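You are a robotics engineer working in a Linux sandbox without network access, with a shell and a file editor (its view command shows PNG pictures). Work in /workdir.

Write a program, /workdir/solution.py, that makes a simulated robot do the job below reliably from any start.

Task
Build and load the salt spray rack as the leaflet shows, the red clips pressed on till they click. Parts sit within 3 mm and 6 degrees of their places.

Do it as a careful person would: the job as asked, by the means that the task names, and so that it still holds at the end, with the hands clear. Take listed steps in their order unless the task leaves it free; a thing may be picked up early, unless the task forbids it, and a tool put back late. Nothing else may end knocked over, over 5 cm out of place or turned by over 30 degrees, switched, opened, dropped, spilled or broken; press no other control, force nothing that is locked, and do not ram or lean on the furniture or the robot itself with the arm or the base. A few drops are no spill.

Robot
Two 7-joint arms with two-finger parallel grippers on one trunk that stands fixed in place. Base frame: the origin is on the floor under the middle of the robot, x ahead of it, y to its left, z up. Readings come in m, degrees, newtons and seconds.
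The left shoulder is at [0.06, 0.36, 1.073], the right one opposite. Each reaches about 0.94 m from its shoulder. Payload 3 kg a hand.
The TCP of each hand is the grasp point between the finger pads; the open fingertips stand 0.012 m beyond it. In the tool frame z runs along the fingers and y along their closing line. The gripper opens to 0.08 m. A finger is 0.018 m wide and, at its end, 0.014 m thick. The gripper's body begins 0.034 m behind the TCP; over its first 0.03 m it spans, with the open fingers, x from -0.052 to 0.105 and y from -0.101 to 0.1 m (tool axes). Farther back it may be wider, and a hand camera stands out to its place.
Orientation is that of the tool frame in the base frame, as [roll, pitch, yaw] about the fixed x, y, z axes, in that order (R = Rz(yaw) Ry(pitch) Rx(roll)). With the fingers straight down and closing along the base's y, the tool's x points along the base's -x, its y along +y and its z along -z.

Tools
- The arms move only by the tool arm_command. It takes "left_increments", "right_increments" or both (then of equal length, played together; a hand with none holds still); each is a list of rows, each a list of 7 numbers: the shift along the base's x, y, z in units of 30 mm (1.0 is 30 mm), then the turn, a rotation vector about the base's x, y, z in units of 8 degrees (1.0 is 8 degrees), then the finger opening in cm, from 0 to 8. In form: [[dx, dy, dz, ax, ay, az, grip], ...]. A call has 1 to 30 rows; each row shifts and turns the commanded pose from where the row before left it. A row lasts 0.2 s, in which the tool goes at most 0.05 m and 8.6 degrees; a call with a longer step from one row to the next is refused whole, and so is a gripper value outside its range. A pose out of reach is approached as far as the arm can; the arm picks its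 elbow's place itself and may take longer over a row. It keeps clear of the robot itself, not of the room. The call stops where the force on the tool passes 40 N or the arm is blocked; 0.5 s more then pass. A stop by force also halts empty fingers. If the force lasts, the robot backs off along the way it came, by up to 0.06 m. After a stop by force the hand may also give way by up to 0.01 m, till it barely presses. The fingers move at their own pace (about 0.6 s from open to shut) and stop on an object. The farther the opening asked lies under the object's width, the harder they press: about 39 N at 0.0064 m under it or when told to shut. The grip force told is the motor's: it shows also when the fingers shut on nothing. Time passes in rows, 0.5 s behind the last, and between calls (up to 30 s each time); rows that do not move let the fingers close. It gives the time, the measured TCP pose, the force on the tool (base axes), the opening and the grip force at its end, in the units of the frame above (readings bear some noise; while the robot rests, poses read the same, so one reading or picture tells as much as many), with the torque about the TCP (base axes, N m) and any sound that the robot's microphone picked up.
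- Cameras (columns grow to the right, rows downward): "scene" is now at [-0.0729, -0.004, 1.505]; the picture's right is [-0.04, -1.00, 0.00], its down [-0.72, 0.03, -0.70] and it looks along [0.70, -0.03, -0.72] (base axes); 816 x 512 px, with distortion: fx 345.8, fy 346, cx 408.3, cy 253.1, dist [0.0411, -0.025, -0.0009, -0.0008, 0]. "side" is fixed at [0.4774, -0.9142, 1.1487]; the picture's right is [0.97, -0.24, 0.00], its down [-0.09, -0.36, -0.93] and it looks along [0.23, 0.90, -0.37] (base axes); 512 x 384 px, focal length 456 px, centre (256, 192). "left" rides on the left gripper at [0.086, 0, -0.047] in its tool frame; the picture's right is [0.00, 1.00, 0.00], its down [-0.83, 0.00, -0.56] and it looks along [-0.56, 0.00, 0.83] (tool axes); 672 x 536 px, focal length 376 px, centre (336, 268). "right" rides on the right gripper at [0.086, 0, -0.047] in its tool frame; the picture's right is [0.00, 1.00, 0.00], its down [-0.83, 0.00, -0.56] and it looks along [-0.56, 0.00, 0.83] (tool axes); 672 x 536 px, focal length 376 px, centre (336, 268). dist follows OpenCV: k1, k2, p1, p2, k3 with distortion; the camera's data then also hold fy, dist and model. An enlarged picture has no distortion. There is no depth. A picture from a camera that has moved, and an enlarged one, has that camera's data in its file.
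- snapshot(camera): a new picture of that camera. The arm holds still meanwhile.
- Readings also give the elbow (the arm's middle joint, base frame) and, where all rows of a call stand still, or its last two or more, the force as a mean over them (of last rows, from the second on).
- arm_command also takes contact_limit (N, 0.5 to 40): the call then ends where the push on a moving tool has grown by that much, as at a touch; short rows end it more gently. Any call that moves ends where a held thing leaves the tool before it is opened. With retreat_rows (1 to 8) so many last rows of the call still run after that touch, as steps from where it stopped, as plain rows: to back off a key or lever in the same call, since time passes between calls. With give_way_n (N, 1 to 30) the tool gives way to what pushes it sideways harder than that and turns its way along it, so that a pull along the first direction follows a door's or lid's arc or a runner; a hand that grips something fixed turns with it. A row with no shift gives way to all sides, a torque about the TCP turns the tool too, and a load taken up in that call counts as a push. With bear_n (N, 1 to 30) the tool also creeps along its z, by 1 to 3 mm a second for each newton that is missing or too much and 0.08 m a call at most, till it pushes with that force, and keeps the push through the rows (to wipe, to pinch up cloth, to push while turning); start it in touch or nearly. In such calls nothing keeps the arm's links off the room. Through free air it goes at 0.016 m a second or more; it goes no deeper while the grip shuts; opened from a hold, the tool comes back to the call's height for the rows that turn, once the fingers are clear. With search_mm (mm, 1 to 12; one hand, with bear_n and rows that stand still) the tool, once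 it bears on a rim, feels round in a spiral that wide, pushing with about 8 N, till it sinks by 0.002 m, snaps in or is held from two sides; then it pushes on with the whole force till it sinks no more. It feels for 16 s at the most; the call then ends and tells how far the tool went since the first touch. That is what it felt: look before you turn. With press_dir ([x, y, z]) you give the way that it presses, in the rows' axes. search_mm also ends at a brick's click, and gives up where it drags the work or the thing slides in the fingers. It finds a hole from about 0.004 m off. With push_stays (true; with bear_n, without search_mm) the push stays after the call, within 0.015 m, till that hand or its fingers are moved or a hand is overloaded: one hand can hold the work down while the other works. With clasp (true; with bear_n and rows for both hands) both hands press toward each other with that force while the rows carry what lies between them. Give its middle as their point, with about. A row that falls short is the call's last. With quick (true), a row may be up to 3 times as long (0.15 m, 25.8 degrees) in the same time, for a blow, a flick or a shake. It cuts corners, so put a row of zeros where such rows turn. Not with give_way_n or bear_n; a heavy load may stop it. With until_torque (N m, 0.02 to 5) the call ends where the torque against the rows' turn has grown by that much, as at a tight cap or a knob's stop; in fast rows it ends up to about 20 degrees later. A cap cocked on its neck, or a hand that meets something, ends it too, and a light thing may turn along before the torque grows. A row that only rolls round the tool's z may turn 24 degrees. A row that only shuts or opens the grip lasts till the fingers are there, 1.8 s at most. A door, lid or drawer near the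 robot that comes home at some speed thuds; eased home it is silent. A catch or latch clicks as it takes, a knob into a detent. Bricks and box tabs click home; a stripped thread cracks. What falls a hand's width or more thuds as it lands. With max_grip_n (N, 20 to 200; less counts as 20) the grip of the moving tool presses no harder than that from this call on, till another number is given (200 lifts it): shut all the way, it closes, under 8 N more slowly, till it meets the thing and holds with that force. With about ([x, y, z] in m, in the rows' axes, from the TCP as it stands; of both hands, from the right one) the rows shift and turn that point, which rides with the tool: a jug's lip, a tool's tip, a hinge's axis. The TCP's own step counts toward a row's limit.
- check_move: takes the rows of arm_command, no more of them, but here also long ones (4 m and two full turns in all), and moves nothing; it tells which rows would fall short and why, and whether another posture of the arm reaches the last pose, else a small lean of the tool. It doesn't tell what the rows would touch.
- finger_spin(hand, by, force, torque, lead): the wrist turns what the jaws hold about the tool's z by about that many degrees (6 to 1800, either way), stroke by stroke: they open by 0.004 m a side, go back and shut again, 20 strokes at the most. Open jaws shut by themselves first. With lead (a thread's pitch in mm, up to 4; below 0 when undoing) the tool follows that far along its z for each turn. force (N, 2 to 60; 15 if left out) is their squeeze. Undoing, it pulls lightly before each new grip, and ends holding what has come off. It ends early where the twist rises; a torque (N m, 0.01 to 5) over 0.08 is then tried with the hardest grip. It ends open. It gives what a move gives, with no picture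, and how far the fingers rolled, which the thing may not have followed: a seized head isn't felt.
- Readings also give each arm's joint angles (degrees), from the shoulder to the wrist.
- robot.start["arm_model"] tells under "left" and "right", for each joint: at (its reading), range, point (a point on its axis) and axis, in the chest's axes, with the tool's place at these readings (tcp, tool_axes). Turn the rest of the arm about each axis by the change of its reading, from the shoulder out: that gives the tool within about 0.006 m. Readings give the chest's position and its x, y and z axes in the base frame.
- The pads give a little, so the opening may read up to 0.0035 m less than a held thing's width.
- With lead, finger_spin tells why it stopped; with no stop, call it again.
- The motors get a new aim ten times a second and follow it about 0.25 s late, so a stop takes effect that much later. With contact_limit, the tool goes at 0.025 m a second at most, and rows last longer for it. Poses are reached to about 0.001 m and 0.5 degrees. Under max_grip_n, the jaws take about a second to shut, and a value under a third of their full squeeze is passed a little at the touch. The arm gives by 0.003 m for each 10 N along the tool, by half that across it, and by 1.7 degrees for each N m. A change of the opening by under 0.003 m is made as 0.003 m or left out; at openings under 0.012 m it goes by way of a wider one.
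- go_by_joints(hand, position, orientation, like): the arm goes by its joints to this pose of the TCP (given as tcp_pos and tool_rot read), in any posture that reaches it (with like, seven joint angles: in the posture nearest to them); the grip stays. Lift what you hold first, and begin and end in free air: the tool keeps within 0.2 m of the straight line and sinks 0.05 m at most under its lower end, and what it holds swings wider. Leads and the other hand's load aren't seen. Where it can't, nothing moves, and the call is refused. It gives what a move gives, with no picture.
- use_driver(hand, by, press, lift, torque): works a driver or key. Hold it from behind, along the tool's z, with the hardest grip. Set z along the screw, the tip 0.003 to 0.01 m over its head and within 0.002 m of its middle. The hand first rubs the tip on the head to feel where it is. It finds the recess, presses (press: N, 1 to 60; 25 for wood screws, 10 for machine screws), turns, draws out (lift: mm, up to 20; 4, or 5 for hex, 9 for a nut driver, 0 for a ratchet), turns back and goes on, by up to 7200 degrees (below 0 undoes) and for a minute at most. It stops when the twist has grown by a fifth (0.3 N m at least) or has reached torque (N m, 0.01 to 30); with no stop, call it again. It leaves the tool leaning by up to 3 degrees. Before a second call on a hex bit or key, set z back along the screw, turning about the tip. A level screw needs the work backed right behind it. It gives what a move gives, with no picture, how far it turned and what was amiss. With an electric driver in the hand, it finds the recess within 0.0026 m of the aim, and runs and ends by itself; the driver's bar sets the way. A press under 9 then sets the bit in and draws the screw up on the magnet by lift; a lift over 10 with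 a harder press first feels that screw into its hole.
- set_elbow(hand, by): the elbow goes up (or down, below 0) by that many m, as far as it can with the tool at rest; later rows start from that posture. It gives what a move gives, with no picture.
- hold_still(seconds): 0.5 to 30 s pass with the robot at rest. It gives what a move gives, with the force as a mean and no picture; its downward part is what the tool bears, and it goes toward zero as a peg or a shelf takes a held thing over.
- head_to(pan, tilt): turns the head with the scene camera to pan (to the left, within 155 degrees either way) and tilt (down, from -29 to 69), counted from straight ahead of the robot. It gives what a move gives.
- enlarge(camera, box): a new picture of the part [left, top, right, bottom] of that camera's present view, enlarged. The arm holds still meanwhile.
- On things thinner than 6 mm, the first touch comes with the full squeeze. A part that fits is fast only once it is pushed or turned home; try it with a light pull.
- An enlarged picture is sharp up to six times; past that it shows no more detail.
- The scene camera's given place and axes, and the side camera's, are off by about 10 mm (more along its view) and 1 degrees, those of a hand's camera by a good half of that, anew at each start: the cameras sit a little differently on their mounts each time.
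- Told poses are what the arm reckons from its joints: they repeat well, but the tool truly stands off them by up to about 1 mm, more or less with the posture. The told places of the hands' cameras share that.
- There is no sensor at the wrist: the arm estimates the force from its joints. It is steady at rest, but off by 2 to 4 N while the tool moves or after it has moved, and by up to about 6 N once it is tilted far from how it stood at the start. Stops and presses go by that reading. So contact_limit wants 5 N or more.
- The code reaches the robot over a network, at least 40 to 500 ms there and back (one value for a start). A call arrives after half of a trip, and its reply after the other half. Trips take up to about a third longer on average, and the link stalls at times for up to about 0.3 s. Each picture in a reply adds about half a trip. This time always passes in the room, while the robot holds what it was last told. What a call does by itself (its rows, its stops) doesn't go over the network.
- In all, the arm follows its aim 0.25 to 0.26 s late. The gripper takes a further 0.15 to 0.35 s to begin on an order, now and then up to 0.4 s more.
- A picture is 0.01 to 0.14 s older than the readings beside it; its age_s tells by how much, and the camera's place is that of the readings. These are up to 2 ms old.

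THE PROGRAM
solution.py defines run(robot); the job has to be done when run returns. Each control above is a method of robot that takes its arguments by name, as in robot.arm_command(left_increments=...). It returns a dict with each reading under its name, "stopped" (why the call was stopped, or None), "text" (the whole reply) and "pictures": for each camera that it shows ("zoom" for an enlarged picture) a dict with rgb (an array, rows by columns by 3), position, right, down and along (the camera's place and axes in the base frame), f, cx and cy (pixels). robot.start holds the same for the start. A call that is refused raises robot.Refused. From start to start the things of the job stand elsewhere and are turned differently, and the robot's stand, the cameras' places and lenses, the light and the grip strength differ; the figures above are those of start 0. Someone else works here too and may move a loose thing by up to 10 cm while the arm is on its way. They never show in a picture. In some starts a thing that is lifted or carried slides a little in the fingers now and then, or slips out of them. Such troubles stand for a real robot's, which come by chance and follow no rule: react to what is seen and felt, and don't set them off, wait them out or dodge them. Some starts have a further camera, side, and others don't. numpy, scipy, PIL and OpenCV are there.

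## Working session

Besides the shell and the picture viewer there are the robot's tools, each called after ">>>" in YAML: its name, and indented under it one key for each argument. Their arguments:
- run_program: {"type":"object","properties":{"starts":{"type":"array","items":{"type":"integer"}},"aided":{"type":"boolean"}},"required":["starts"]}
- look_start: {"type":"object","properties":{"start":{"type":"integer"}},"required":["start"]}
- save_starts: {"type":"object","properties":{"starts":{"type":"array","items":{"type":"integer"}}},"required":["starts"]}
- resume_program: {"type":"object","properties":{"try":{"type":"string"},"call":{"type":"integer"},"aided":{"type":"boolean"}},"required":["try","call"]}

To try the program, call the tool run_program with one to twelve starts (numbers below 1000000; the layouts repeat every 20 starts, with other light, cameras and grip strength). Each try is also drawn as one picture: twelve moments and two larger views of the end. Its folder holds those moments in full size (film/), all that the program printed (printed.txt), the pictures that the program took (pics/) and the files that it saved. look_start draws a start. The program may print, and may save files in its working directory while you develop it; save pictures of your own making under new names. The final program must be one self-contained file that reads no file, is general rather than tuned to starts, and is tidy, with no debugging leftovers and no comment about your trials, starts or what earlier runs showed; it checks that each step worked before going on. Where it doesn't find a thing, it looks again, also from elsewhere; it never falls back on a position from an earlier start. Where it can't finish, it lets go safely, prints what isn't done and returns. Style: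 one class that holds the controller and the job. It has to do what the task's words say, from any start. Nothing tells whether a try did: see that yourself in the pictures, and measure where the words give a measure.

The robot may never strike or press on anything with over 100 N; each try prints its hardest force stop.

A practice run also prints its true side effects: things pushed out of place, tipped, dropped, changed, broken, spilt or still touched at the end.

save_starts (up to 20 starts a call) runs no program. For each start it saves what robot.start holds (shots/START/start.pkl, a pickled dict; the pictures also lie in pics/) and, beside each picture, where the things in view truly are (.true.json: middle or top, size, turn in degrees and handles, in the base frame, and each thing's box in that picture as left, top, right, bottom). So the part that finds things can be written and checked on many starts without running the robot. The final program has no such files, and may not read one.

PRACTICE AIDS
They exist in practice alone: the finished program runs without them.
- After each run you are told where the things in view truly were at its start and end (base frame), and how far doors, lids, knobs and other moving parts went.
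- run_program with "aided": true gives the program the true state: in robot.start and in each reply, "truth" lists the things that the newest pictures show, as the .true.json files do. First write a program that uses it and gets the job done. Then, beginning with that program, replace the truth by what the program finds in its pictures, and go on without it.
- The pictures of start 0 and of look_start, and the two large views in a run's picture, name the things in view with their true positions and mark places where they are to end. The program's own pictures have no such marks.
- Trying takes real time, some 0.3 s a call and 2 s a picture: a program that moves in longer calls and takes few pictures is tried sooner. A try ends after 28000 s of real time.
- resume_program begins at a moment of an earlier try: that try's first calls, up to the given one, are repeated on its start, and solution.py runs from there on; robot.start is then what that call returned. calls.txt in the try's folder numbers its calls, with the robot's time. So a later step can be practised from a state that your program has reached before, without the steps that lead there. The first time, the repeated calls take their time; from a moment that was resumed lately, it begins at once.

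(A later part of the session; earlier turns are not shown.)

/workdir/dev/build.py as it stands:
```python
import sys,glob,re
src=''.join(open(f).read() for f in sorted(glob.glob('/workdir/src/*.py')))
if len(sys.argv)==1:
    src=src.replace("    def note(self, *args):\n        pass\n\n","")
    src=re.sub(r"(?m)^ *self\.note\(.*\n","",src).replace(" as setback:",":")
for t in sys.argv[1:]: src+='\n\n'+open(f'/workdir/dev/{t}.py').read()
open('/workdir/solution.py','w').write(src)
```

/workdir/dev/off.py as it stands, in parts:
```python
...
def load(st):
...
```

>>> run_program:
  starts: [206,207,208,209,210,211,212,213,214,215]

```text
start 206: the program ran to its end; ended at 767 s after 329 calls; force stops 0; side effects: none; picture: runs/050_start206/film.png
truly, at the start (base frame, m): rack cheek middle [0.695, 0.35, 0.785], turned -90.0 degrees; hanger bar middle [0.805, 0.265, 0.764], turned -90.0 degrees; rack cheek middle [0.695, 0.285, 0.785], turned -90.0 degrees; hanger bar middle [0.905, 0.219, 0.753], turned -53.0 degrees; zinc sample bolt middle [0.679, -0.382, 0.766], turned -117.0 degrees; zinc sample bolt middle [0.69, -0.313, 0.774], turned -29.0 degrees; passivated sample bolt middle [0.64, -0.161, 0.774], turned -132.0 degrees; passivated sample bolt middle [0.788, -0.203, 0.774], turned 10.0 degrees; oxide sample bolt middle [0.707, -0.229, 0.774], turned 41.0 degrees; oxide sample bolt middle [0.628, -0.402, 0.766], turned 164.0 degrees; fog collector middle [0.757, -0.159, 0.778], turned 100.0 degrees; fog funnel middle [0.845, -0.322, 0.779], turned -177.0 degrees; reference panel middle [0.785, -0.328, 0.783], turned -90.0 degrees; locking clip middle [0.741, 0.423, 0.748], turned 68.0 degrees; locking clip middle [0.692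, 0.132, 0.75], turned -91.0 degrees; specimen board middle [0.75, -0.26, 0.756], turned -90.0 degrees
truly, at the end (base frame, m): rack cheek middle [0.817, 0.085, 0.791], turned -90.0 degrees; hanger bar middle [0.843, 0.0, 0.822], turned -90.0 degrees; rack cheek middle [0.818, -0.085, 0.791], turned 90.0 degrees; hanger bar middle [0.792, 0.0, 0.822], turned -90.0 degrees; zinc sample bolt middle [0.843, 0.05, 0.81], turned 90.0 degrees; zinc sample bolt middle [0.792, 0.05, 0.81], turned 30.0 degrees; passivated sample bolt middle [0.844, 0.0, 0.81], turned -90.0 degrees; passivated sample bolt middle [0.792, 0.0, 0.81], turned 31.0 degrees; oxide sample bolt middle [0.843, -0.05, 0.81], turned 90.0 degrees; oxide sample bolt middle [0.792, -0.049, 0.81], turned 90.0 degrees; fog collector middle [0.73, 0.07, 0.784], turned 82.0 degrees; fog funnel middle [0.73, 0.07, 0.811], turned -142.0 degrees; reference panel middle [0.735, -0.055, 0.79], turned -90.0 degrees; locking clip middle [0.818, -0.085, 0.83], turned -90.0 degrees; locking clip middle [0.817, 0.085, 0.83], turned 90.0 degrees
All parts are in place.

start 207: the program ran to its end; ended at 809 s after 346 calls; force stops 0; side effects: none; picture: runs/050_start207/film.png
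truly, at the start (base frame, m): rack cheek middle [0.645, 0.35, 0.785], turned -90.0 degrees; hanger bar middle [0.755, 0.265, 0.764], turned -90.0 degrees; rack cheek middle [0.645, 0.285, 0.785], turned -90.0 degrees; hanger bar middle [0.864, 0.327, 0.746], turned -89.0 degrees; zinc sample bolt middle [0.777, -0.315, 0.774], turned 167.0 degrees; zinc sample bolt middle [0.681, -0.351, 0.774], turned -161.0 degrees; passivated sample bolt middle [0.562, -0.122, 0.766], turned 140.0 degrees; passivated sample bolt middle [0.665, -0.19, 0.774], turned -90.0 degrees; oxide sample bolt middle [0.729, -0.251, 0.774], turned 160.0 degrees; oxide sample bolt middle [0.698, -0.458, 0.766], turned 111.0 degrees; fog collector middle [0.735, -0.19, 0.778], turned -90.0 degrees; fog funnel middle [0.879, -0.327, 0.771], turned 148.0 degrees; reference panel middle [0.735, -0.328, 0.783], turned -90.0 degrees; locking clip middle [0.656, 0.399, 0.75], turned 90.0 degrees; locking clip middle [0.562, 0.108, 0.748], turned -165.0 degrees; frame board middle [0.71, 0.265, 0.751], turned -90.0 degrees
truly, at the end (base frame, m): rack cheek middle [0.768, -0.085, 0.791], turned 90.0 degrees; hanger bar middle [0.793, 0.0, 0.822], turned -90.0 degrees; rack cheek middle [0.768, 0.085, 0.791], turned -90.0 degrees; hanger bar middle [0.742, 0.0, 0.822], turned -90.0 degrees; zinc sample bolt middle [0.742, 0.05, 0.81], turned -149.0 degrees; zinc sample bolt middle [0.793, 0.05, 0.81], turned 90.0 degrees; passivated sample bolt middle [0.742, -0.001, 0.81], turned 91.0 degrees; passivated sample bolt middle [0.793, 0.0, 0.81], turned 90.0 degrees; oxide sample bolt middle [0.794, -0.05, 0.81], turned -150.0 degrees; oxide sample bolt middle [0.742, -0.05, 0.81], turned 90.0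 degrees; fog collector middle [0.68, 0.07, 0.784], turned 7.0 degrees; fog funnel middle [0.679, 0.07, 0.811], turned -157.0 degrees; reference panel middle [0.685, -0.055, 0.79], turned -90.0 degrees; locking clip middle [0.768, 0.085, 0.83], turned 90.0 degrees; locking clip middle [0.768, -0.085, 0.83], turned 90.0 degrees
All parts are in place.

start 208: the program ran to its end; ended at 826 s after 339 calls; force stops 0; side effects: none; picture: runs/050_start208/film.png
truly, at the start (base frame, m): rack cheek middle [0.608, 0.349, 0.785], turned -83.0 degrees; hanger bar middle [0.729, 0.326, 0.764], turned -86.0 degrees; rack cheek middle [0.617, 0.285, 0.785], turned -83.0 degrees; hanger bar middle [0.879, 0.223, 0.746], turned 91.0 degrees; zinc sample bolt middle [0.551, -0.315, 0.766], turned 163.0 degrees; zinc sample bolt middle [0.636, -0.343, 0.774], turned -53.0 degrees; passivated sample bolt middle [0.55, -0.181, 0.766], turned 3.0 degrees; passivated sample bolt middle [0.656, -0.142, 0.753], turned 173.0 degrees; oxide sample bolt middle [0.681, -0.239, 0.774], turned 5.0 degrees; oxide sample bolt middle [0.79, -0.335, 0.774], turned -116.0 degrees; fog collector middle [0.738, -0.152, 0.778], turned 124.0 degrees; fog funnel middle [0.786, -0.23, 0.779], turned 9.0 degrees; reference panel middle [0.735, -0.328, 0.783], turned -90.0 degrees; locking clip middle [0.529, 0.249, 0.75], turned -160.0 degrees; locking clip middle [0.574, -0.007, 0.748], turned -84.0 degrees; specimen board middle [0.7, -0.26, 0.756], turned -90.0 degrees
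truly, at the end (base frame, m): rack cheek middle [0.768, -0.085, 0.791], turned 90.0 degrees; hanger bar middle [0.795, -0.001, 0.822], turned -90.0 degrees; rack cheek middle [0.768, 0.085, 0.791], turned -90.0 degrees; hanger bar middle [0.743, 0.001, 0.822], turned 90.0 degrees; zinc sample bolt middle [0.795, 0.05, 0.81], turned 149.0 degrees; zinc sample bolt middle [0.743, 0.05, 0.81], turned -150.0 degrees; passivated sample bolt middle [0.794, -0.001, 0.81], turned 150.0 degrees; passivated sample bolt middle [0.743, 0.001, 0.81], turned -150.0 degrees; oxide sample bolt middle [0.743, -0.049, 0.81], turned -89.0 degrees; oxide sample bolt middle [0.795, -0.051, 0.81], turned -30.0 degrees; fog collector middle [0.68, 0.07, 0.784], turned 64.0 degrees; fog funnel middle [0.679, 0.07, 0.811], turned -134.0 degrees; reference panel middle [0.686, -0.055, 0.79], turned -90.0 degrees; locking clip middle [0.768, 0.085, 0.83], turned 90.0 degrees; locking clip middle [0.768, -0.085, 0.83], turned 91.0 degrees
All parts are in place.

start 209: the program ran to its end; ended at 771 s after 346 calls; force stops 0; side effects: none; picture: runs/050_start209/film.png
truly, at the start (base frame, m): rack cheek middle [0.661, 0.305, 0.785], turned -84.0 degrees; hanger bar middle [0.779, 0.232, 0.764], turned -84.0 degrees; rack cheek middle [0.667, 0.24, 0.785], turned -84.0 degrees; hanger bar middle [0.881, 0.242, 0.757], turned 126.0 degrees; zinc sample bolt middle [0.587, -0.292, 0.766], turned -45.0 degrees; zinc sample bolt middle [0.74, -0.369, 0.774], turned 161.0 degrees; passivated sample bolt middle [0.633, -0.178, 0.766], turned 40.0 degrees; passivated sample bolt middle [0.736, -0.254, 0.774], turned -117.0 degrees; oxide sample bolt middle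 [0.769, -0.304, 0.774], turned 160.0 degrees; oxide sample bolt middle [0.831, -0.37, 0.774], turned -162.0 degrees; fog collector middle [0.785, -0.24, 0.778], turned -90.0 degrees; fog funnel middle [0.946, -0.275, 0.771], turned -79.0 degrees; reference panel middle [0.785, -0.378, 0.783], turned -90.0 degrees; locking clip middle [0.78, 0.366, 0.748], turned 71.0 degrees; locking clip middle [0.631, -0.032, 0.748], turned 160.0 degrees; specimen board middle [0.75, -0.31, 0.756], turned -90.0 degrees
truly, at the end (base frame, m): rack cheek middle [0.818, 0.035, 0.791], turned 90.0 degrees; hanger bar middle [0.845, -0.049, 0.822], turned 90.0 degrees; rack cheek middle [0.819, -0.135, 0.791], turned -90.0 degrees; hanger bar middle [0.793, -0.051, 0.822], turned 90.0 degrees; zinc sample bolt middle [0.845, 0.001, 0.81], turned -31.0 degrees; zinc sample bolt middle [0.793, -0.002, 0.81], turned -149.0 degrees; passivated sample bolt middle [0.845, -0.049, 0.81], turned -148.0 degrees; passivated sample bolt middle [0.794, -0.051, 0.81], turned 30.0 degrees; oxide sample bolt middle [0.845, -0.099, 0.81], turned -150.0 degrees; oxide sample bolt middle [0.793, -0.102, 0.81], turned -30.0 degrees; fog collector middle [0.73, 0.02, 0.784], turned -119.0 degrees; fog funnel middle [0.73, 0.02, 0.811], turned -52.0 degrees; reference panel middle [0.736, -0.105, 0.79], turned -90.0 degrees; locking clip middle [0.818, 0.035, 0.83], turned -90.0 degrees; locking clip middle [0.819, -0.135, 0.83], turned -90.0 degrees
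All parts are in place.

start 210: the program ran to its end; ended at 676 s after 307 calls; force stops 0; side effects: none; picture: runs/050_start210/film.png
truly, at the start (base frame, m): rack cheek middle [0.643, 0.443, 0.785], turned -95.0 degrees; hanger bar middle [0.745, 0.347, 0.764], turned -95.0 degrees; rack cheek middle [0.637, 0.378, 0.785], turned -95.0 degrees; hanger bar middle [0.893, 0.356, 0.751], turned -10.0 degrees; zinc sample bolt middle [0.553, -0.061, 0.766], turned -136.0 degrees; zinc sample bolt middle [0.653, -0.339, 0.766], turned -35.0 degrees; passivated sample bolt middle [0.602, -0.168, 0.774], turned 159.0 degrees; passivated sample bolt middle [0.667, -0.107, 0.774], turned 55.0 degrees; oxide sample bolt middle [0.661, -0.173, 0.774], turned -179.0 degrees; oxide sample bolt middle [0.601, -0.242, 0.774], turned -44.0 degrees; fog collector middle [0.735, -0.14, 0.778], turned -90.0 degrees; fog funnel middle [0.87, -0.16, 0.771], turned -52.0 degrees; reference panel middle [0.735, -0.278, 0.783], turned -90.0 degrees; locking clip middle [0.627, 0.319, 0.763], turned -95.0 degrees; locking clip middle [0.568, -0.004, 0.748], turned 84.0 degrees; specimen board middle [0.7, -0.21, 0.756], turned -90.0 degrees
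truly, at the end (base frame, m): rack cheek middle [0.768, -0.035, 0.791], turned 90.0 degrees; hanger bar middle [0.794, 0.051, 0.822], turned -90.0 degrees; rack cheek middle [0.768, 0.135, 0.791], turned 90.0 degrees; hanger bar middle [0.742, 0.051, 0.822], turned -90.0 degrees; zinc sample bolt middle [0.793, 0.101, 0.81], turned -150.0 degrees; zinc sample bolt middle [0.742, 0.101, 0.81], turned 30.0 degrees; passivated sample bolt middle [0.794, 0.051, 0.81], turned -149.0 degrees; passivated sample bolt middle [0.743, 0.051, 0.81], turned 30.0 degrees; oxide sample bolt middle [0.794, 0.001, 0.81], turned 90.0 degrees; oxide sample bolt middle [0.742, 0.002, 0.81], turned -90.0 degrees; fog collector middle [0.681, 0.12, 0.784], turned -117.0 degrees; fog funnel middle [0.68, 0.12, 0.811], turned -4.0 degrees; reference panel middle [0.686, -0.005, 0.79], turned -90.0 degrees; locking clip middle [0.768, -0.035, 0.83], turned 90.0 degrees; locking clip middle [0.768, 0.135, 0.83], turned -90.0 degrees; frame board middle [0.7, 0.352, 0.751], turned -95.0 degrees
All parts are in place.

start 211: the program ran to its end; ended at 1019 s after 409 calls; force stops 0; side effects: none; picture: runs/050_start211/film.png
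truly, at the start (base frame, m): rack cheek middle [0.696, 0.449, 0.785], turned -88.0 degrees; hanger bar middle [0.807, 0.405, 0.764], turned 81.0 degrees; rack cheek middle [0.699, 0.384, 0.785], turned -88.0 degrees; hanger bar middle [0.908, 0.423, 0.752], turned 109.0 degrees; zinc sample bolt middle [0.686, -0.3, 0.748], turned -65.0 degrees; zinc sample bolt middle [0.749, -0.301, 0.766], turned 95.0 degrees; passivated sample bolt middle [0.645, -0.018, 0.766], turned 18.0 degrees; passivated sample bolt middle [0.74, -0.043, 0.753], turned -162.0 degrees; oxide sample bolt middle [0.716, -0.134, 0.774], turned -1.0 degrees; oxide sample bolt middle [0.685, -0.181, 0.774], turned -125.0 degrees; fog collector middle [0.785, -0.09, 0.778], turned -90.0 degrees; fog funnel middle [0.868, -0.255, 0.779], turned 1.0 degrees; reference panel middle [0.785, -0.228, 0.783], turned -90.0 degrees; locking clip middle [0.696, 0.324, 0.763], turned -88.0 degrees; locking clip middle [0.624, 0.235, 0.75], turned -106.0 degrees; specimen board middle [0.75, -0.16, 0.756], turned -90.0 degrees
truly, at the end (base frame, m): rack cheek middle [0.816, 0.012, 0.791], turned -91.0 degrees; hanger bar middle [0.843, 0.097, 0.822], turned -91.0 degrees; rack cheek middle [0.818, 0.182, 0.791], turned -91.0 degrees; hanger bar middle [0.791, 0.097, 0.822], turned 89.0 degrees; zinc sample bolt middle [0.843, 0.147, 0.81], turned -90.0 degrees; zinc sample bolt middle [0.792, 0.147, 0.81], turned 149.0 degrees; passivated sample bolt middle [0.843, 0.097, 0.81], turned -151.0 degrees; passivated sample bolt middle [0.792, 0.097, 0.81], turned 89.0 degrees; oxide sample bolt middle [0.842, 0.047, 0.81], turned 29.0 degrees; oxide sample bolt middle [0.79, 0.048, 0.81], turned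 -150.0 degrees; fog collector middle [0.73, 0.168, 0.784], turned -127.0 degrees; fog funnel middle [0.73, 0.168, 0.81], turned 53.0 degrees; reference panel middle [0.735, 0.043, 0.79], turned -91.0 degrees; locking clip middle [0.816, 0.012, 0.83], turned 89.0 degrees; locking clip middle [0.818, 0.182, 0.83], turned 89.0 degrees
All parts are in place.

start 212: the program ran to its end; ended at 943 s after 388 calls; force stops 0; side effects: none; picture: runs/050_start212/film.png
truly, at the start (base frame, m): rack cheek middle [0.617, 0.343, 0.785], turned -85.0 degrees; hanger bar middle [0.734, 0.269, 0.764], turned -85.0 degrees; rack cheek middle [0.623, 0.279, 0.785], turned -85.0 degrees; hanger bar middle [0.884, 0.221, 0.746], turned 93.0 degrees; zinc sample bolt middle [0.535, -0.239, 0.746], turned -93.0 degrees; zinc sample bolt middle [0.725, -0.405, 0.766], turned -54.0 degrees; passivated sample bolt middle [0.564, -0.138, 0.766], turned -20.0 degrees; passivated sample bolt middle [0.665, -0.19, 0.774], turned -90.0 degrees; oxide sample bolt middle [0.732, -0.261, 0.774], turned 99.0 degrees; oxide sample bolt middle [0.628, -0.234, 0.774], turned 136.0 degrees; fog collector middle [0.714, -0.169, 0.778], turned 61.0 degrees; fog funnel middle [0.887, -0.217, 0.771], turned 42.0 degrees; reference panel middle [0.735, -0.328, 0.783], turned -90.0 degrees; locking clip middle [0.82, 0.279, 0.756], turned 8.0 degrees; locking clip middle [0.586, -0.062, 0.748], turned 17.0 degrees; frame board middle [0.689, 0.265, 0.751], turned -85.0 degrees
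truly, at the end (base frame, m): rack cheek middle [0.768, -0.085, 0.791], turned 90.0 degrees; hanger bar middle [0.794, 0.0, 0.822], turned -90.0 degrees; rack cheek middle [0.768, 0.085, 0.791], turned 90.0 degrees; hanger bar middle [0.742, -0.001, 0.822], turned 90.0 degrees; zinc sample bolt middle [0.741, 0.049, 0.81], turned -94.0 degrees; zinc sample bolt middle [0.795, 0.05, 0.81], turned -150.0 degrees; passivated sample bolt middle [0.742, -0.002, 0.81], turned 149.0 degrees; passivated sample bolt middle [0.795, 0.001, 0.81], turned 91.0 degrees; oxide sample bolt middle [0.795, -0.05, 0.81], turned 150.0 degrees; oxide sample bolt middle [0.742, -0.051, 0.81], turned 88.0 degrees; fog collector middle [0.68, 0.07, 0.784], turned 33.0 degrees; fog funnel middle [0.68, 0.07, 0.81], turned 63.0 degrees; reference panel middle [0.686, -0.055, 0.79], turned -90.0 degrees; locking clip middle [0.768, -0.085, 0.83], turned 89.0 degrees; locking clip middle [0.768, 0.085, 0.83], turned -90.0 degrees
All parts are in place.

start 213: the program ran to its end; ended at 800 s after 357 calls; force stops 0; side effects: none; picture: runs/050_start213/film.png
truly, at the start (base frame, m): rack cheek middle [0.627, 0.286, 0.785], turned -90.0 degrees; hanger bar middle [0.737, 0.201, 0.764], turned -90.0 degrees; rack cheek middle [0.627, 0.221, 0.785], turned -90.0 degrees; hanger bar middle [0.902, 0.166, 0.746], turned 96.0 degrees; zinc sample bolt middle [0.573, -0.36, 0.774], turned -17.0 degrees; zinc sample bolt middle [0.741, -0.435, 0.766], turned 126.0 degrees; passivated sample bolt middle [0.592, -0.203, 0.774], turned 129.0 degrees; passivated sample bolt middle [0.665, -0.24, 0.774], turned -90.0 degrees; oxide sample bolt middle [0.665,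 -0.31, 0.774], turned -90.0 degrees; oxide sample bolt middle [0.785, -0.458, 0.748], turned -3.0 degrees; fog collector middle [0.712, -0.242, 0.778], turned -145.0 degrees; fog funnel middle [0.624, -0.471, 0.771], turned -130.0 degrees; reference panel middle [0.735, -0.378, 0.783], turned -90.0 degrees; locking clip middle [0.803, 0.207, 0.756], turned 131.0 degrees; locking clip middle [0.58, 0.027, 0.748], turned -26.0 degrees; frame board middle [0.692, 0.201, 0.751], turned -90.0 degrees
truly, at the end (base frame, m): rack cheek middle [0.768, 0.035, 0.791], turned 90.0 degrees; hanger bar middle [0.794, -0.051, 0.822], turned -90.0 degrees; rack cheek middle [0.768, -0.135, 0.791], turned 90.0 degrees; hanger bar middle [0.742, -0.051, 0.822], turned 90.0 degrees; zinc sample bolt middle [0.794, -0.001, 0.81], turned -89.0 degrees; zinc sample bolt middle [0.742, -0.001, 0.81], turned 151.0 degrees; passivated sample bolt middle [0.742, -0.05, 0.81], turned -90.0 degrees; passivated sample bolt middle [0.793, -0.051, 0.81], turned 150.0 degrees; oxide sample bolt middle [0.794, -0.101, 0.81], turned 150.0 degrees; oxide sample bolt middle [0.742, -0.101, 0.81], turned 149.0 degrees; fog collector middle [0.68, 0.021, 0.784], turned 33.0 degrees; fog funnel middle [0.68, 0.021, 0.811], turned 78.0 degrees; reference panel middle [0.685, -0.105, 0.79], turned 90.0 degrees; locking clip middle [0.768, 0.035, 0.83], turned -90.0 degrees; locking clip middle [0.768, -0.135, 0.83], turned 90.0 degrees; specimen board middle [0.7, -0.31, 0.756], turned -90.0 degrees
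All parts are in place.

start 214: the program ran to its end; ended at 1039 s after 420 calls; force stops 0; side effects: none; picture: runs/050_start214/film.png
truly, at the start (base frame, m): rack cheek middle [0.677, 0.426, 0.785], turned -85.0 degrees; hanger bar middle [0.794, 0.351, 0.764], turned -85.0 degrees; rack cheek middle [0.683, 0.362, 0.785], turned -85.0 degrees; hanger bar middle [0.935, 0.327, 0.746], turned 75.0 degrees; zinc sample bolt middle [0.815, -0.273, 0.774], turned 66.0 degrees; zinc sample bolt middle [0.685, -0.311, 0.774], turned -16.0 degrees; passivated sample bolt middle [0.672, -0.149, 0.774], turned -8.0 degrees; passivated sample bolt middle [0.715, -0.14, 0.774], turned -90.0 degrees; oxide sample bolt middle [0.732, -0.244, 0.774], turned 93.0 degrees; oxide sample bolt middle [0.593, -0.081, 0.766], turned -93.0 degrees; fog collector middle [0.761, -0.114, 0.778], turned 2.0 degrees; fog funnel middle [0.893, -0.252, 0.757], turned 176.0 degrees; reference panel middle [0.785, -0.278, 0.783], turned -90.0 degrees; locking clip middle [0.608, 0.275, 0.752], turned -175.0 degrees; locking clip middle [0.635, 0.177, 0.748], turned 91.0 degrees; frame board middle [0.75, 0.347, 0.751], turned -85.0 degrees
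truly, at the end (base frame, m): rack cheek middle [0.818, -0.035, 0.791], turned 90.0 degrees; hanger bar middle [0.843, 0.049, 0.822], turned 90.0 degrees; rack cheek middle [0.818, 0.135, 0.791], turned 90.0 degrees; hanger bar middle [0.791, 0.05, 0.822], turned 90.0 degrees; zinc sample bolt middle [0.843, 0.099, 0.81], turned -150.0 degrees; zinc sample bolt middle [0.791, 0.1, 0.81], turned -29.0 degrees; passivated sample bolt middle [0.843, 0.048, 0.81], turned -30.0 degrees; passivated sample bolt middle [0.792, 0.05, 0.81], turned -150.0 degrees; oxide sample bolt middle [0.843, -0.001, 0.81], turned 150.0 degrees; oxide sample bolt middle [0.791, 0.0, 0.81], turned -150.0 degrees; fog collector middle [0.73, 0.12, 0.784], turned -5.0 degrees; fog funnel middle [0.729, 0.12, 0.81], turned 110.0 degrees; reference panel middle [0.736, -0.005, 0.79], turned -90.0 degrees; locking clip middle [0.818, 0.135, 0.83], turned 90.0 degrees; locking clip middle [0.818, -0.035, 0.83], turned -90.0 degrees
All parts are in place.

start 215: the program ran to its end; ended at 667 s after 298 calls; force stops 0; side effects: none; picture: runs/050_start215/film.png
truly, at the start (base frame, m): rack cheek middle [0.641, 0.344, 0.785], turned -88.0 degrees; hanger bar middle [0.723, 0.31, 0.761], turned -84.0 degrees; rack cheek middle [0.643, 0.279, 0.785], turned -88.0 degrees; hanger bar middle [0.812, 0.264, 0.764], turned -88.0 degrees; zinc sample bolt middle [0.538, 0.003, 0.766], turned 85.0 degrees; zinc sample bolt middle [0.664, -0.403, 0.766], turned 37.0 degrees; passivated sample bolt middle [0.546, -0.144, 0.766], turned 119.0 degrees; passivated sample bolt middle [0.694, -0.142, 0.766], turned -15.0 degrees; oxide sample bolt middle [0.689, -0.249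, 0.774], turned -105.0 degrees; oxide sample bolt middle [0.768, -0.411, 0.766], turned -106.0 degrees; fog collector middle [0.735, -0.19, 0.778], turned -90.0 degrees; fog funnel middle [0.56, -0.258, 0.771], turned 63.0 degrees; reference panel middle [0.735, -0.328, 0.783], turned -90.0 degrees; locking clip middle [0.64, 0.218, 0.763], turned -88.0 degrees; locking clip middle [0.565, 0.195, 0.748], turned -163.0 degrees; specimen board middle [0.7, -0.26, 0.756], turned -90.0 degrees
truly, at the end (base frame, m): rack cheek middle [0.768, -0.085, 0.791], turned 90.0 degrees; hanger bar middle [0.742, -0.001, 0.822], turned -90.0 degrees; rack cheek middle [0.768, 0.085, 0.791], turned 90.0 degrees; hanger bar middle [0.794, 0.0, 0.822], turned -90.0 degrees; zinc sample bolt middle [0.794, 0.049, 0.81], turned -150.0 degrees; zinc sample bolt middle [0.742, 0.049, 0.81], turned 91.0 degrees; passivated sample bolt middle [0.795, -0.001, 0.81], turned -90.0 degrees; passivated sample bolt middle [0.742, -0.002, 0.81], turned -90.0 degrees; oxide sample bolt middle [0.742, -0.052, 0.81], turned -150.0 degrees; oxide sample bolt middle [0.794, -0.051, 0.81], turned -90.0 degrees; fog collector middle [0.68, 0.069, 0.784], turned 42.0 degrees; fog funnel middle [0.68, 0.07, 0.811], turned 109.0 degrees; reference panel middle [0.686, -0.055, 0.79], turned 90.0 degrees; locking clip middle [0.768, -0.085, 0.83], turned 90.0 degrees; locking clip middle [0.768, 0.085, 0.83], turned 91.0 degrees
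All parts are in place.
```

View /workdir/runs/050_start211/film.png

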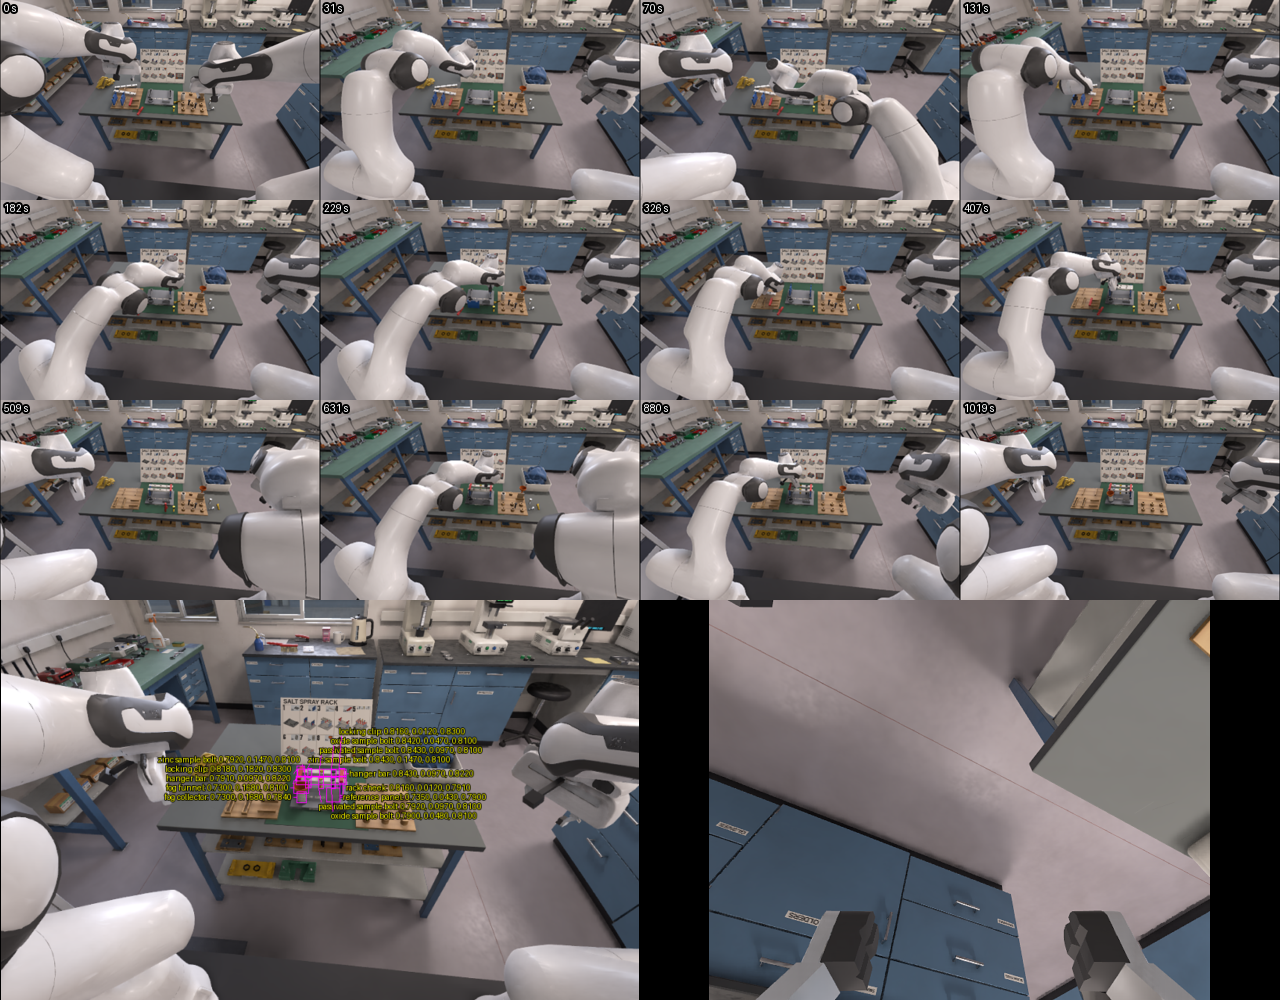

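```bash
cd /workdir; ls runs/050_start211 runs/050_start211/film; wc -l runs/050_start211/calls.txt; head -5 runs/050_start211/calls.txt
```

```text
runs/050_start211:
calls.txt
film
film.png
pics
printed.txt
solution.py

runs/050_start211/film:
00_0s.png
01_31s.png
02_70s.png
03_131s.png
04_182s.png
05_229s.png
06_326s.png
07_407s.png
08_509s.png
09_631s.png
10_880s.png
11_1019s.png
409 runs/050_start211/calls.txt
1 0.2 s enlarge
2 4.0 s arm_command
3 6.6 s go_by_joints
4 11.8 s arm_command
5 12.1 s enlarge
```

```bash
cd /workdir; python - <<'E'
import cv2, numpy as np
ims=[]
for r in ('043_start191','046_start191','050_start211'):
    im=cv2.imread(f'runs/{r}/film.png'); c=im[740:830,265:385]
    ims.append(cv2.resize(c,None,fx=4,fy=4,interpolation=cv2.INTER_CUBIC))
cv2.imwrite('tmp/a.png',np.hstack(ims))
E
ls shots | head -3; python - <<'E'
import json,glob
f=sorted(glob.glob('/workdir/shots/*/pics/*scene.true.json'))[0]
d=json.load(open(f)); print(type(d), str(d)[:1500])
E
```

```text
0
1
10
<class 'dict'> {'time_s': 0.0, 'things': [{'name': 'rack cheek', 'centre': [0.638, 0.307, 0.785], 'size': [0.008, 0.09, 0.075], 'yaw': -96.0, 'tilt': 0, 'foot_top_z': [0.748, 0.823], 'box': [278, 232, 297, 271]}, {'name': 'hanger bar', 'centre': [0.738, 0.211, 0.764], 'size': [0.2, 0.026, 0.012], 'yaw': -96.0, 'tilt': 0, 'foot_top_z': [0.758, 0.77], 'box': [294, 228, 360, 238]}, {'name': 'rack cheek', 'centre': [0.631, 0.243, 0.785], 'size': [0.008, 0.09, 0.075], 'yaw': -96.0, 'tilt': 0, 'foot_top_z': [0.748, 0.823], 'box': [302, 233, 318, 272]}, {'name': 'hanger bar', 'centre': [0.796, 0.204, 0.764], 'size': [0.2, 0.026, 0.012], 'yaw': -96.0, 'tilt': 0, 'foot_top_z': [0.758, 0.77], 'box': [300, 216, 363, 225]}, {'name': 'zinc sample bolt', 'centre': [0.768, -0.295, 0.774], 'size':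 [0.018, 0.021, 0.052], 'yaw': -30.0, 'tilt': 0, 'foot_top_z': [0.748, 0.8], 'box': [483, 208, 491, 224]}, {'name': 'zinc sample bolt', 'centre': [0.614, -0.454, 0.748], 'size': [0.018, 0.021, 0.052], 'yaw': -28.0, 'tilt': 86, 'foot_top_z': [0.732, 0.763], 'box': [549, 253, 559, 261]}, {'name': 'passivated sample bolt', 'centre': [0.622, -0.22, 0.774], 'size': [0.018, 0.021, 0.052], 'yaw': -70.0, 'tilt': 0, 'foot_top_z': [0.748, 0.8], 'box': [468, 241, 475, 257]}, {'name': 'passivated sample bolt', 'centre': [0.712, -0.19, 0.766], 'size': [0.018, 0.021, 0.052], 'yaw': -168.0, 'tilt': 0, 'foot_top_z': [0.74, 0.792], 'box': [454, 224, 460, 239]}, {'name': 'oxide sample bolt', 'centre': [0.666, -0.277, 0.774], 'size'
```

View /workdir/tmp/a.png

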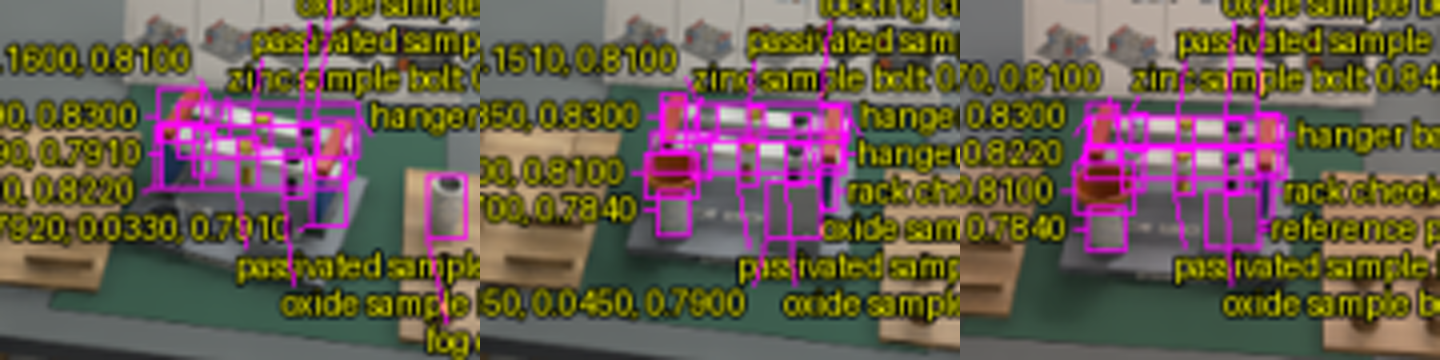

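```bash
cd /workdir; python dev/build.py tail_dev; cat tmp/cfg.json
```

```text
{}
```

>>> run_program:
  starts: [216,217,218,219,220,221,222,223,224,225,226,227]

```text
start 216: the simulator could not run this start; take another

start 217: the simulator could not run this start; take another

start 218: the program ran to its end; ended at 1038 s after 426 calls; force stops 0; side effects: none; picture: runs/051_start218/film.png
truly, at the start (base frame, m): rack cheek middle [0.695, 0.25, 0.785], turned -90.0 degrees; hanger bar middle [0.787, 0.147, 0.764], turned 101.0 degrees; rack cheek middle [0.695, 0.185, 0.785], turned -90.0 degrees; hanger bar middle [0.898, 0.139, 0.751], turned 90.0 degrees; zinc sample bolt middle [0.852, -0.505, 0.766], turned -22.0 degrees; zinc sample bolt middle [0.688, -0.491, 0.766], turned -2.0 degrees; passivated sample bolt middle [0.631, -0.268, 0.774], turned 37.0 degrees; passivated sample bolt middle [0.767, -0.232, 0.759], turned -180.0 degrees; oxide sample bolt middle [0.725, -0.322, 0.774], turned -29.0 degrees; oxide sample bolt middle [0.851, -0.418, 0.774], turned 46.0 degrees; fog collector middle [0.785, -0.29, 0.778], turned -90.0 degrees; fog funnel middle [0.937, -0.308, 0.771], turned 27.0 degrees; reference panel middle [0.785, -0.428, 0.783], turned -90.0 degrees; locking clip middle [0.789, 0.315, 0.748], turned -127.0 degrees; locking clip middle [0.621, 0.065, 0.754], turned 180.0 degrees; specimen board middle [0.75, -0.36, 0.756], turned -90.0 degrees
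truly, at the end (base frame, m): rack cheek middle [0.818, -0.015, 0.791], turned -90.0 degrees; hanger bar middle [0.792, -0.101, 0.822], turned 90.0 degrees; rack cheek middle [0.818, -0.185, 0.791], turned -90.0 degrees; hanger bar middle [0.844, -0.101, 0.822], turned 90.0 degrees; zinc sample bolt middle [0.791, -0.051, 0.81], turned 30.0 degrees; zinc sample bolt middle [0.844, -0.05, 0.81], turned 150.0 degrees; passivated sample bolt middle [0.845, -0.101, 0.81], turned -151.0 degrees; passivated sample bolt middle [0.792, -0.101, 0.81], turned 150.0 degrees; oxide sample bolt middle [0.845, -0.151, 0.81], turned -150.0 degrees; oxide sample bolt middle [0.791, -0.151, 0.81], turned 90.0 degrees; fog collector middle [0.73, -0.031, 0.784], turned 154.0 degrees; fog funnel middle [0.73, -0.03, 0.811], turned 53.0 degrees; reference panel middle [0.735, -0.155, 0.79], turned -90.0 degrees; locking clip middle [0.818, -0.185, 0.83], turned 90.0 degrees; locking clip middle [0.818, -0.015, 0.83], turned 90.0 degrees
survey done, missing []
   crossed miss 539 mm
   crossed miss 537 mm
SETBACK #206 the arm does not get there
   crossed miss 582 mm
   crossed miss 579 mm
SETBACK #209 the arm does not get there
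   crossed miss 497 mm
   crossed miss 494 mm
SETBACK #212 the arm does not get there
   crossed miss 588 mm
seated 15 of 15, calls 415, sim 1038 s, real 1883 s

start 219: the simulator could not run this start; take another

start 220: the simulator could not run this start; take another

start 221: the simulator could not run this start; take another

start 222: the program ran to its end; ended at 813 s after 395 calls; force stops 0; side effects: none; picture: runs/051_start222/film.png
truly, at the start (base frame, m): rack cheek middle [0.697, 0.305, 0.785], turned -88.0 degrees; hanger bar middle [0.805, 0.254, 0.764], turned -97.0 degrees; rack cheek middle [0.699, 0.24, 0.785], turned -88.0 degrees; hanger bar middle [0.868, 0.226, 0.764], turned -88.0 degrees; zinc sample bolt middle [0.584, -0.323, 0.766], turned 166.0 degrees; zinc sample bolt middle [0.686, -0.45, 0.766], turned -126.0 degrees; passivated sample bolt middle [0.671, -0.172, 0.748], turned 64.0 degrees; passivated sample bolt middle [0.725, -0.208, 0.774], turned 89.0 degrees; oxide sample bolt middle [0.74, -0.313, 0.774], turned -104.0 degrees; oxide sample bolt middle [0.629, -0.297, 0.774], turned 68.0 degrees; fog collector middle [0.785, -0.24, 0.778], turned -90.0 degrees; fog funnel middle [0.919, -0.331, 0.771], turned -154.0 degrees; reference panel middle [0.785, -0.378, 0.783], turned -90.0 degrees; locking clip middle [0.606, 0.198, 0.748], turned -2.0 degrees; locking clip middle [0.62, 0.071, 0.748], turned -39.0 degrees; specimen board middle [0.75, -0.31, 0.756], turned -90.0 degrees
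truly, at the end (base frame, m): rack cheek middle [0.841, 0.008, 0.791], turned 80.0 degrees; hanger bar middle [0.675, -0.518, 0.746], turned -40.0 degrees; rack cheek middle [0.809, -0.159, 0.799], turned -100.0 degrees; hanger bar middle [0.868, 0.226, 0.764], turned -88.0 degrees; zinc sample bolt middle [0.584, -0.323, 0.766], turned 166.0 degrees; zinc sample bolt middle [0.686, -0.45, 0.766], turned -126.0 degrees; passivated sample bolt middle [0.671, -0.172, 0.748], turned 64.0 degrees; passivated sample bolt middle [0.725, -0.208, 0.774], turned 89.0 degrees; oxide sample bolt middle [0.74, -0.313, 0.774], turned -105.0 degrees; oxide sample bolt middle [0.629, -0.297, 0.774], turned 68.0 degrees; fog collector middle [0.785, -0.24, 0.778], turned -90.0 degrees; fog funnel middle [0.919, -0.331, 0.771], turned -154.0 degrees; reference panel middle [0.785, -0.378, 0.783], turned -90.0 degrees; locking clip middle [0.606, 0.198, 0.748], turned -2.0 degrees; locking clip middle [0.62, 0.071, 0.748], turned -39.0 degrees
survey done, missing []
SETBACK #125 the bar did not go in
SETBACK #129 the bar slid in the fingers
SETBACK #168 the bar did not go in
SETBACK #172 the bar slid in the fingers
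SETBACK #212 the bar did not go in
SETBACK #238 the bar did not go in
SETBACK #242 the bar slid in the fingers
SETBACK #246 the bar slid in the fingers
SETBACK #269 the base is not where it was
SETBACK #273 the bar slid in the fingers
SETBACK #312 the bar did not go in
SETBACK #316 the bar slid in the fingers
SETBACK #355 the bar did not go in
SETBACK #359 the bar slid in the fingers
SETBACK #385 the bar did not go in
STUCK a bar does not go into its place
seated 2 of 15, calls 395, sim 813 s, real 1766 s

start 223: the simulator could not run this start; take another

start 224: the simulator could not run this start; take another

start 225: the simulator could not run this start; take another

start 226: the program did not end by itself; ended at 85 s after 39 calls; force stops 0; side effects: none; picture: runs/051_start226/film.png
truly, at the start (base frame, m): rack cheek middle [0.695, 0.35, 0.785], turned -90.0 degrees; hanger bar middle [0.805, 0.265, 0.764], turned -90.0 degrees; rack cheek middle [0.695, 0.285, 0.785], turned -90.0 degrees; hanger bar middle [0.905, 0.219, 0.753], turned -53.0 degrees; zinc sample bolt middle [0.679, -0.382, 0.766], turned -117.0 degrees; zinc sample bolt middle [0.69, -0.313, 0.774], turned -29.0 degrees; passivated sample bolt middle [0.64, -0.161, 0.774], turned -132.0 degrees; passivated sample bolt middle [0.788, -0.203, 0.774], turned 10.0 degrees; oxide sample bolt middle [0.707, -0.229, 0.774], turned 41.0 degrees; oxide sample bolt middle [0.628, -0.402, 0.766], turned 164.0 degrees; fog collector middle [0.757, -0.159, 0.778], turned 100.0 degrees; fog funnel middle [0.845, -0.322, 0.779], turned -177.0 degrees; reference panel middle [0.785, -0.328, 0.783], turned -90.0 degrees; locking clip middle [0.741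, 0.423, 0.748], turned 68.0 degrees; locking clip middle [0.692, 0.132, 0.75], turned -91.0 degrees; frame board middle [0.76, 0.265, 0.751], turned -90.0 degrees
truly, at the end (base frame, m): rack cheek middle [0.695, 0.35, 0.785], turned -90.0 degrees; hanger bar middle [0.805, 0.265, 0.764], turned -90.0 degrees; rack cheek middle [0.695, 0.285, 0.785], turned -90.0 degrees; hanger bar middle [0.905, 0.219, 0.753], turned -53.0 degrees; zinc sample bolt middle [0.679, -0.382, 0.766], turned -117.0 degrees; zinc sample bolt middle [0.69, -0.313, 0.774], turned -29.0 degrees; passivated sample bolt middle [0.64, -0.161, 0.774], turned -132.0 degrees; passivated sample bolt middle [0.788, -0.203, 0.774], turned 10.0 degrees; oxide sample bolt middle [0.707, -0.229, 0.774], turned 41.0 degrees; oxide sample bolt middle [0.628, -0.402, 0.766], turned 164.0 degrees; fog collector middle [0.757, -0.159, 0.778], turned 100.0 degrees; fog funnel middle [0.845, -0.322, 0.779], turned -177.0 degrees; reference panel middle [0.785, -0.328, 0.783], turned -90.0 degrees; locking clip middle [0.741, 0.423, 0.748], turned 68.0 degrees; locking clip middle [0.692, 0.132, 0.75], turned -91.0 degrees; specimen board middle [0.75, -0.26, 0.756], turned -90.0 degrees

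start 227: the simulator could not run this start; take another
```

```bash
cd /workdir; df -h /workdir /tmp | cat; du -sh runs; free -m; ls -d runs/051*; tail -5 runs/051_start226/log.txt | cut -c1-200; cat runs/051_start226/printed.txt; tail -3 runs/051_start226/calls.txt; ls runs/051_start226 | head -30
```

```text
Filesystem      Size  Used Avail Use% Mounted on
/dev/vda        252G   16G   66G  20% /
/dev/vda        252G   16G   66G  20% /
14G	runs
               total        used        free      shared  buff/cache   available
Mem:            3984         399        3411          13         438        3585
Swap:              0           0           0
runs/051_start216
runs/051_start217
runs/051_start218
runs/051_start219
runs/051_start220
runs/051_start221
runs/051_start222
runs/051_start223
runs/051_start224
runs/051_start225
runs/051_start226
runs/051_start227
  #35 look r off [-0.5 -0.5  0. ] [-0.   0.   0.1]
  #36 80s arm_c r n=20  pos [0.7076, -0.4338, 1.0039] F [0.0, -1.0, 0.7] op 0.0799 gf 0.0 j [-28, 23, 24, 100, -9, 59, -68] |   
  #37 look r off [-0.7 -0.3  0.1] [0.1 0.  0.1]
  #38 84s arm_c r n=15  pos [0.6348, -0.2565, 1.0018] F [0.0, -0.4, -0.3] op 0.0799 gf 0.2 j [-8, 10, 20, 117, -6, 52, 37] |   
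  #39 look r off [-0.9 -0.8 -0.1] [0.  0.  0.1]
37 80.6 s enlarge
38 84.4 s arm_command
39 84.5 s enlarge
calls.txt
film
film.png
log.txt
pics
printed.txt
solution.py
v10.pkl
v10.png
v12.pkl
v12.png
v14.pkl
v14.png
v16.pkl
v16.png
v18.pkl
v18.png
v20.pkl
v20.png
v25.pkl
v25.png
v27.pkl
v27.png
v29.pkl
v29.png
v31.pkl
v31.png
v33.pkl
v33.png
v35.pkl
```

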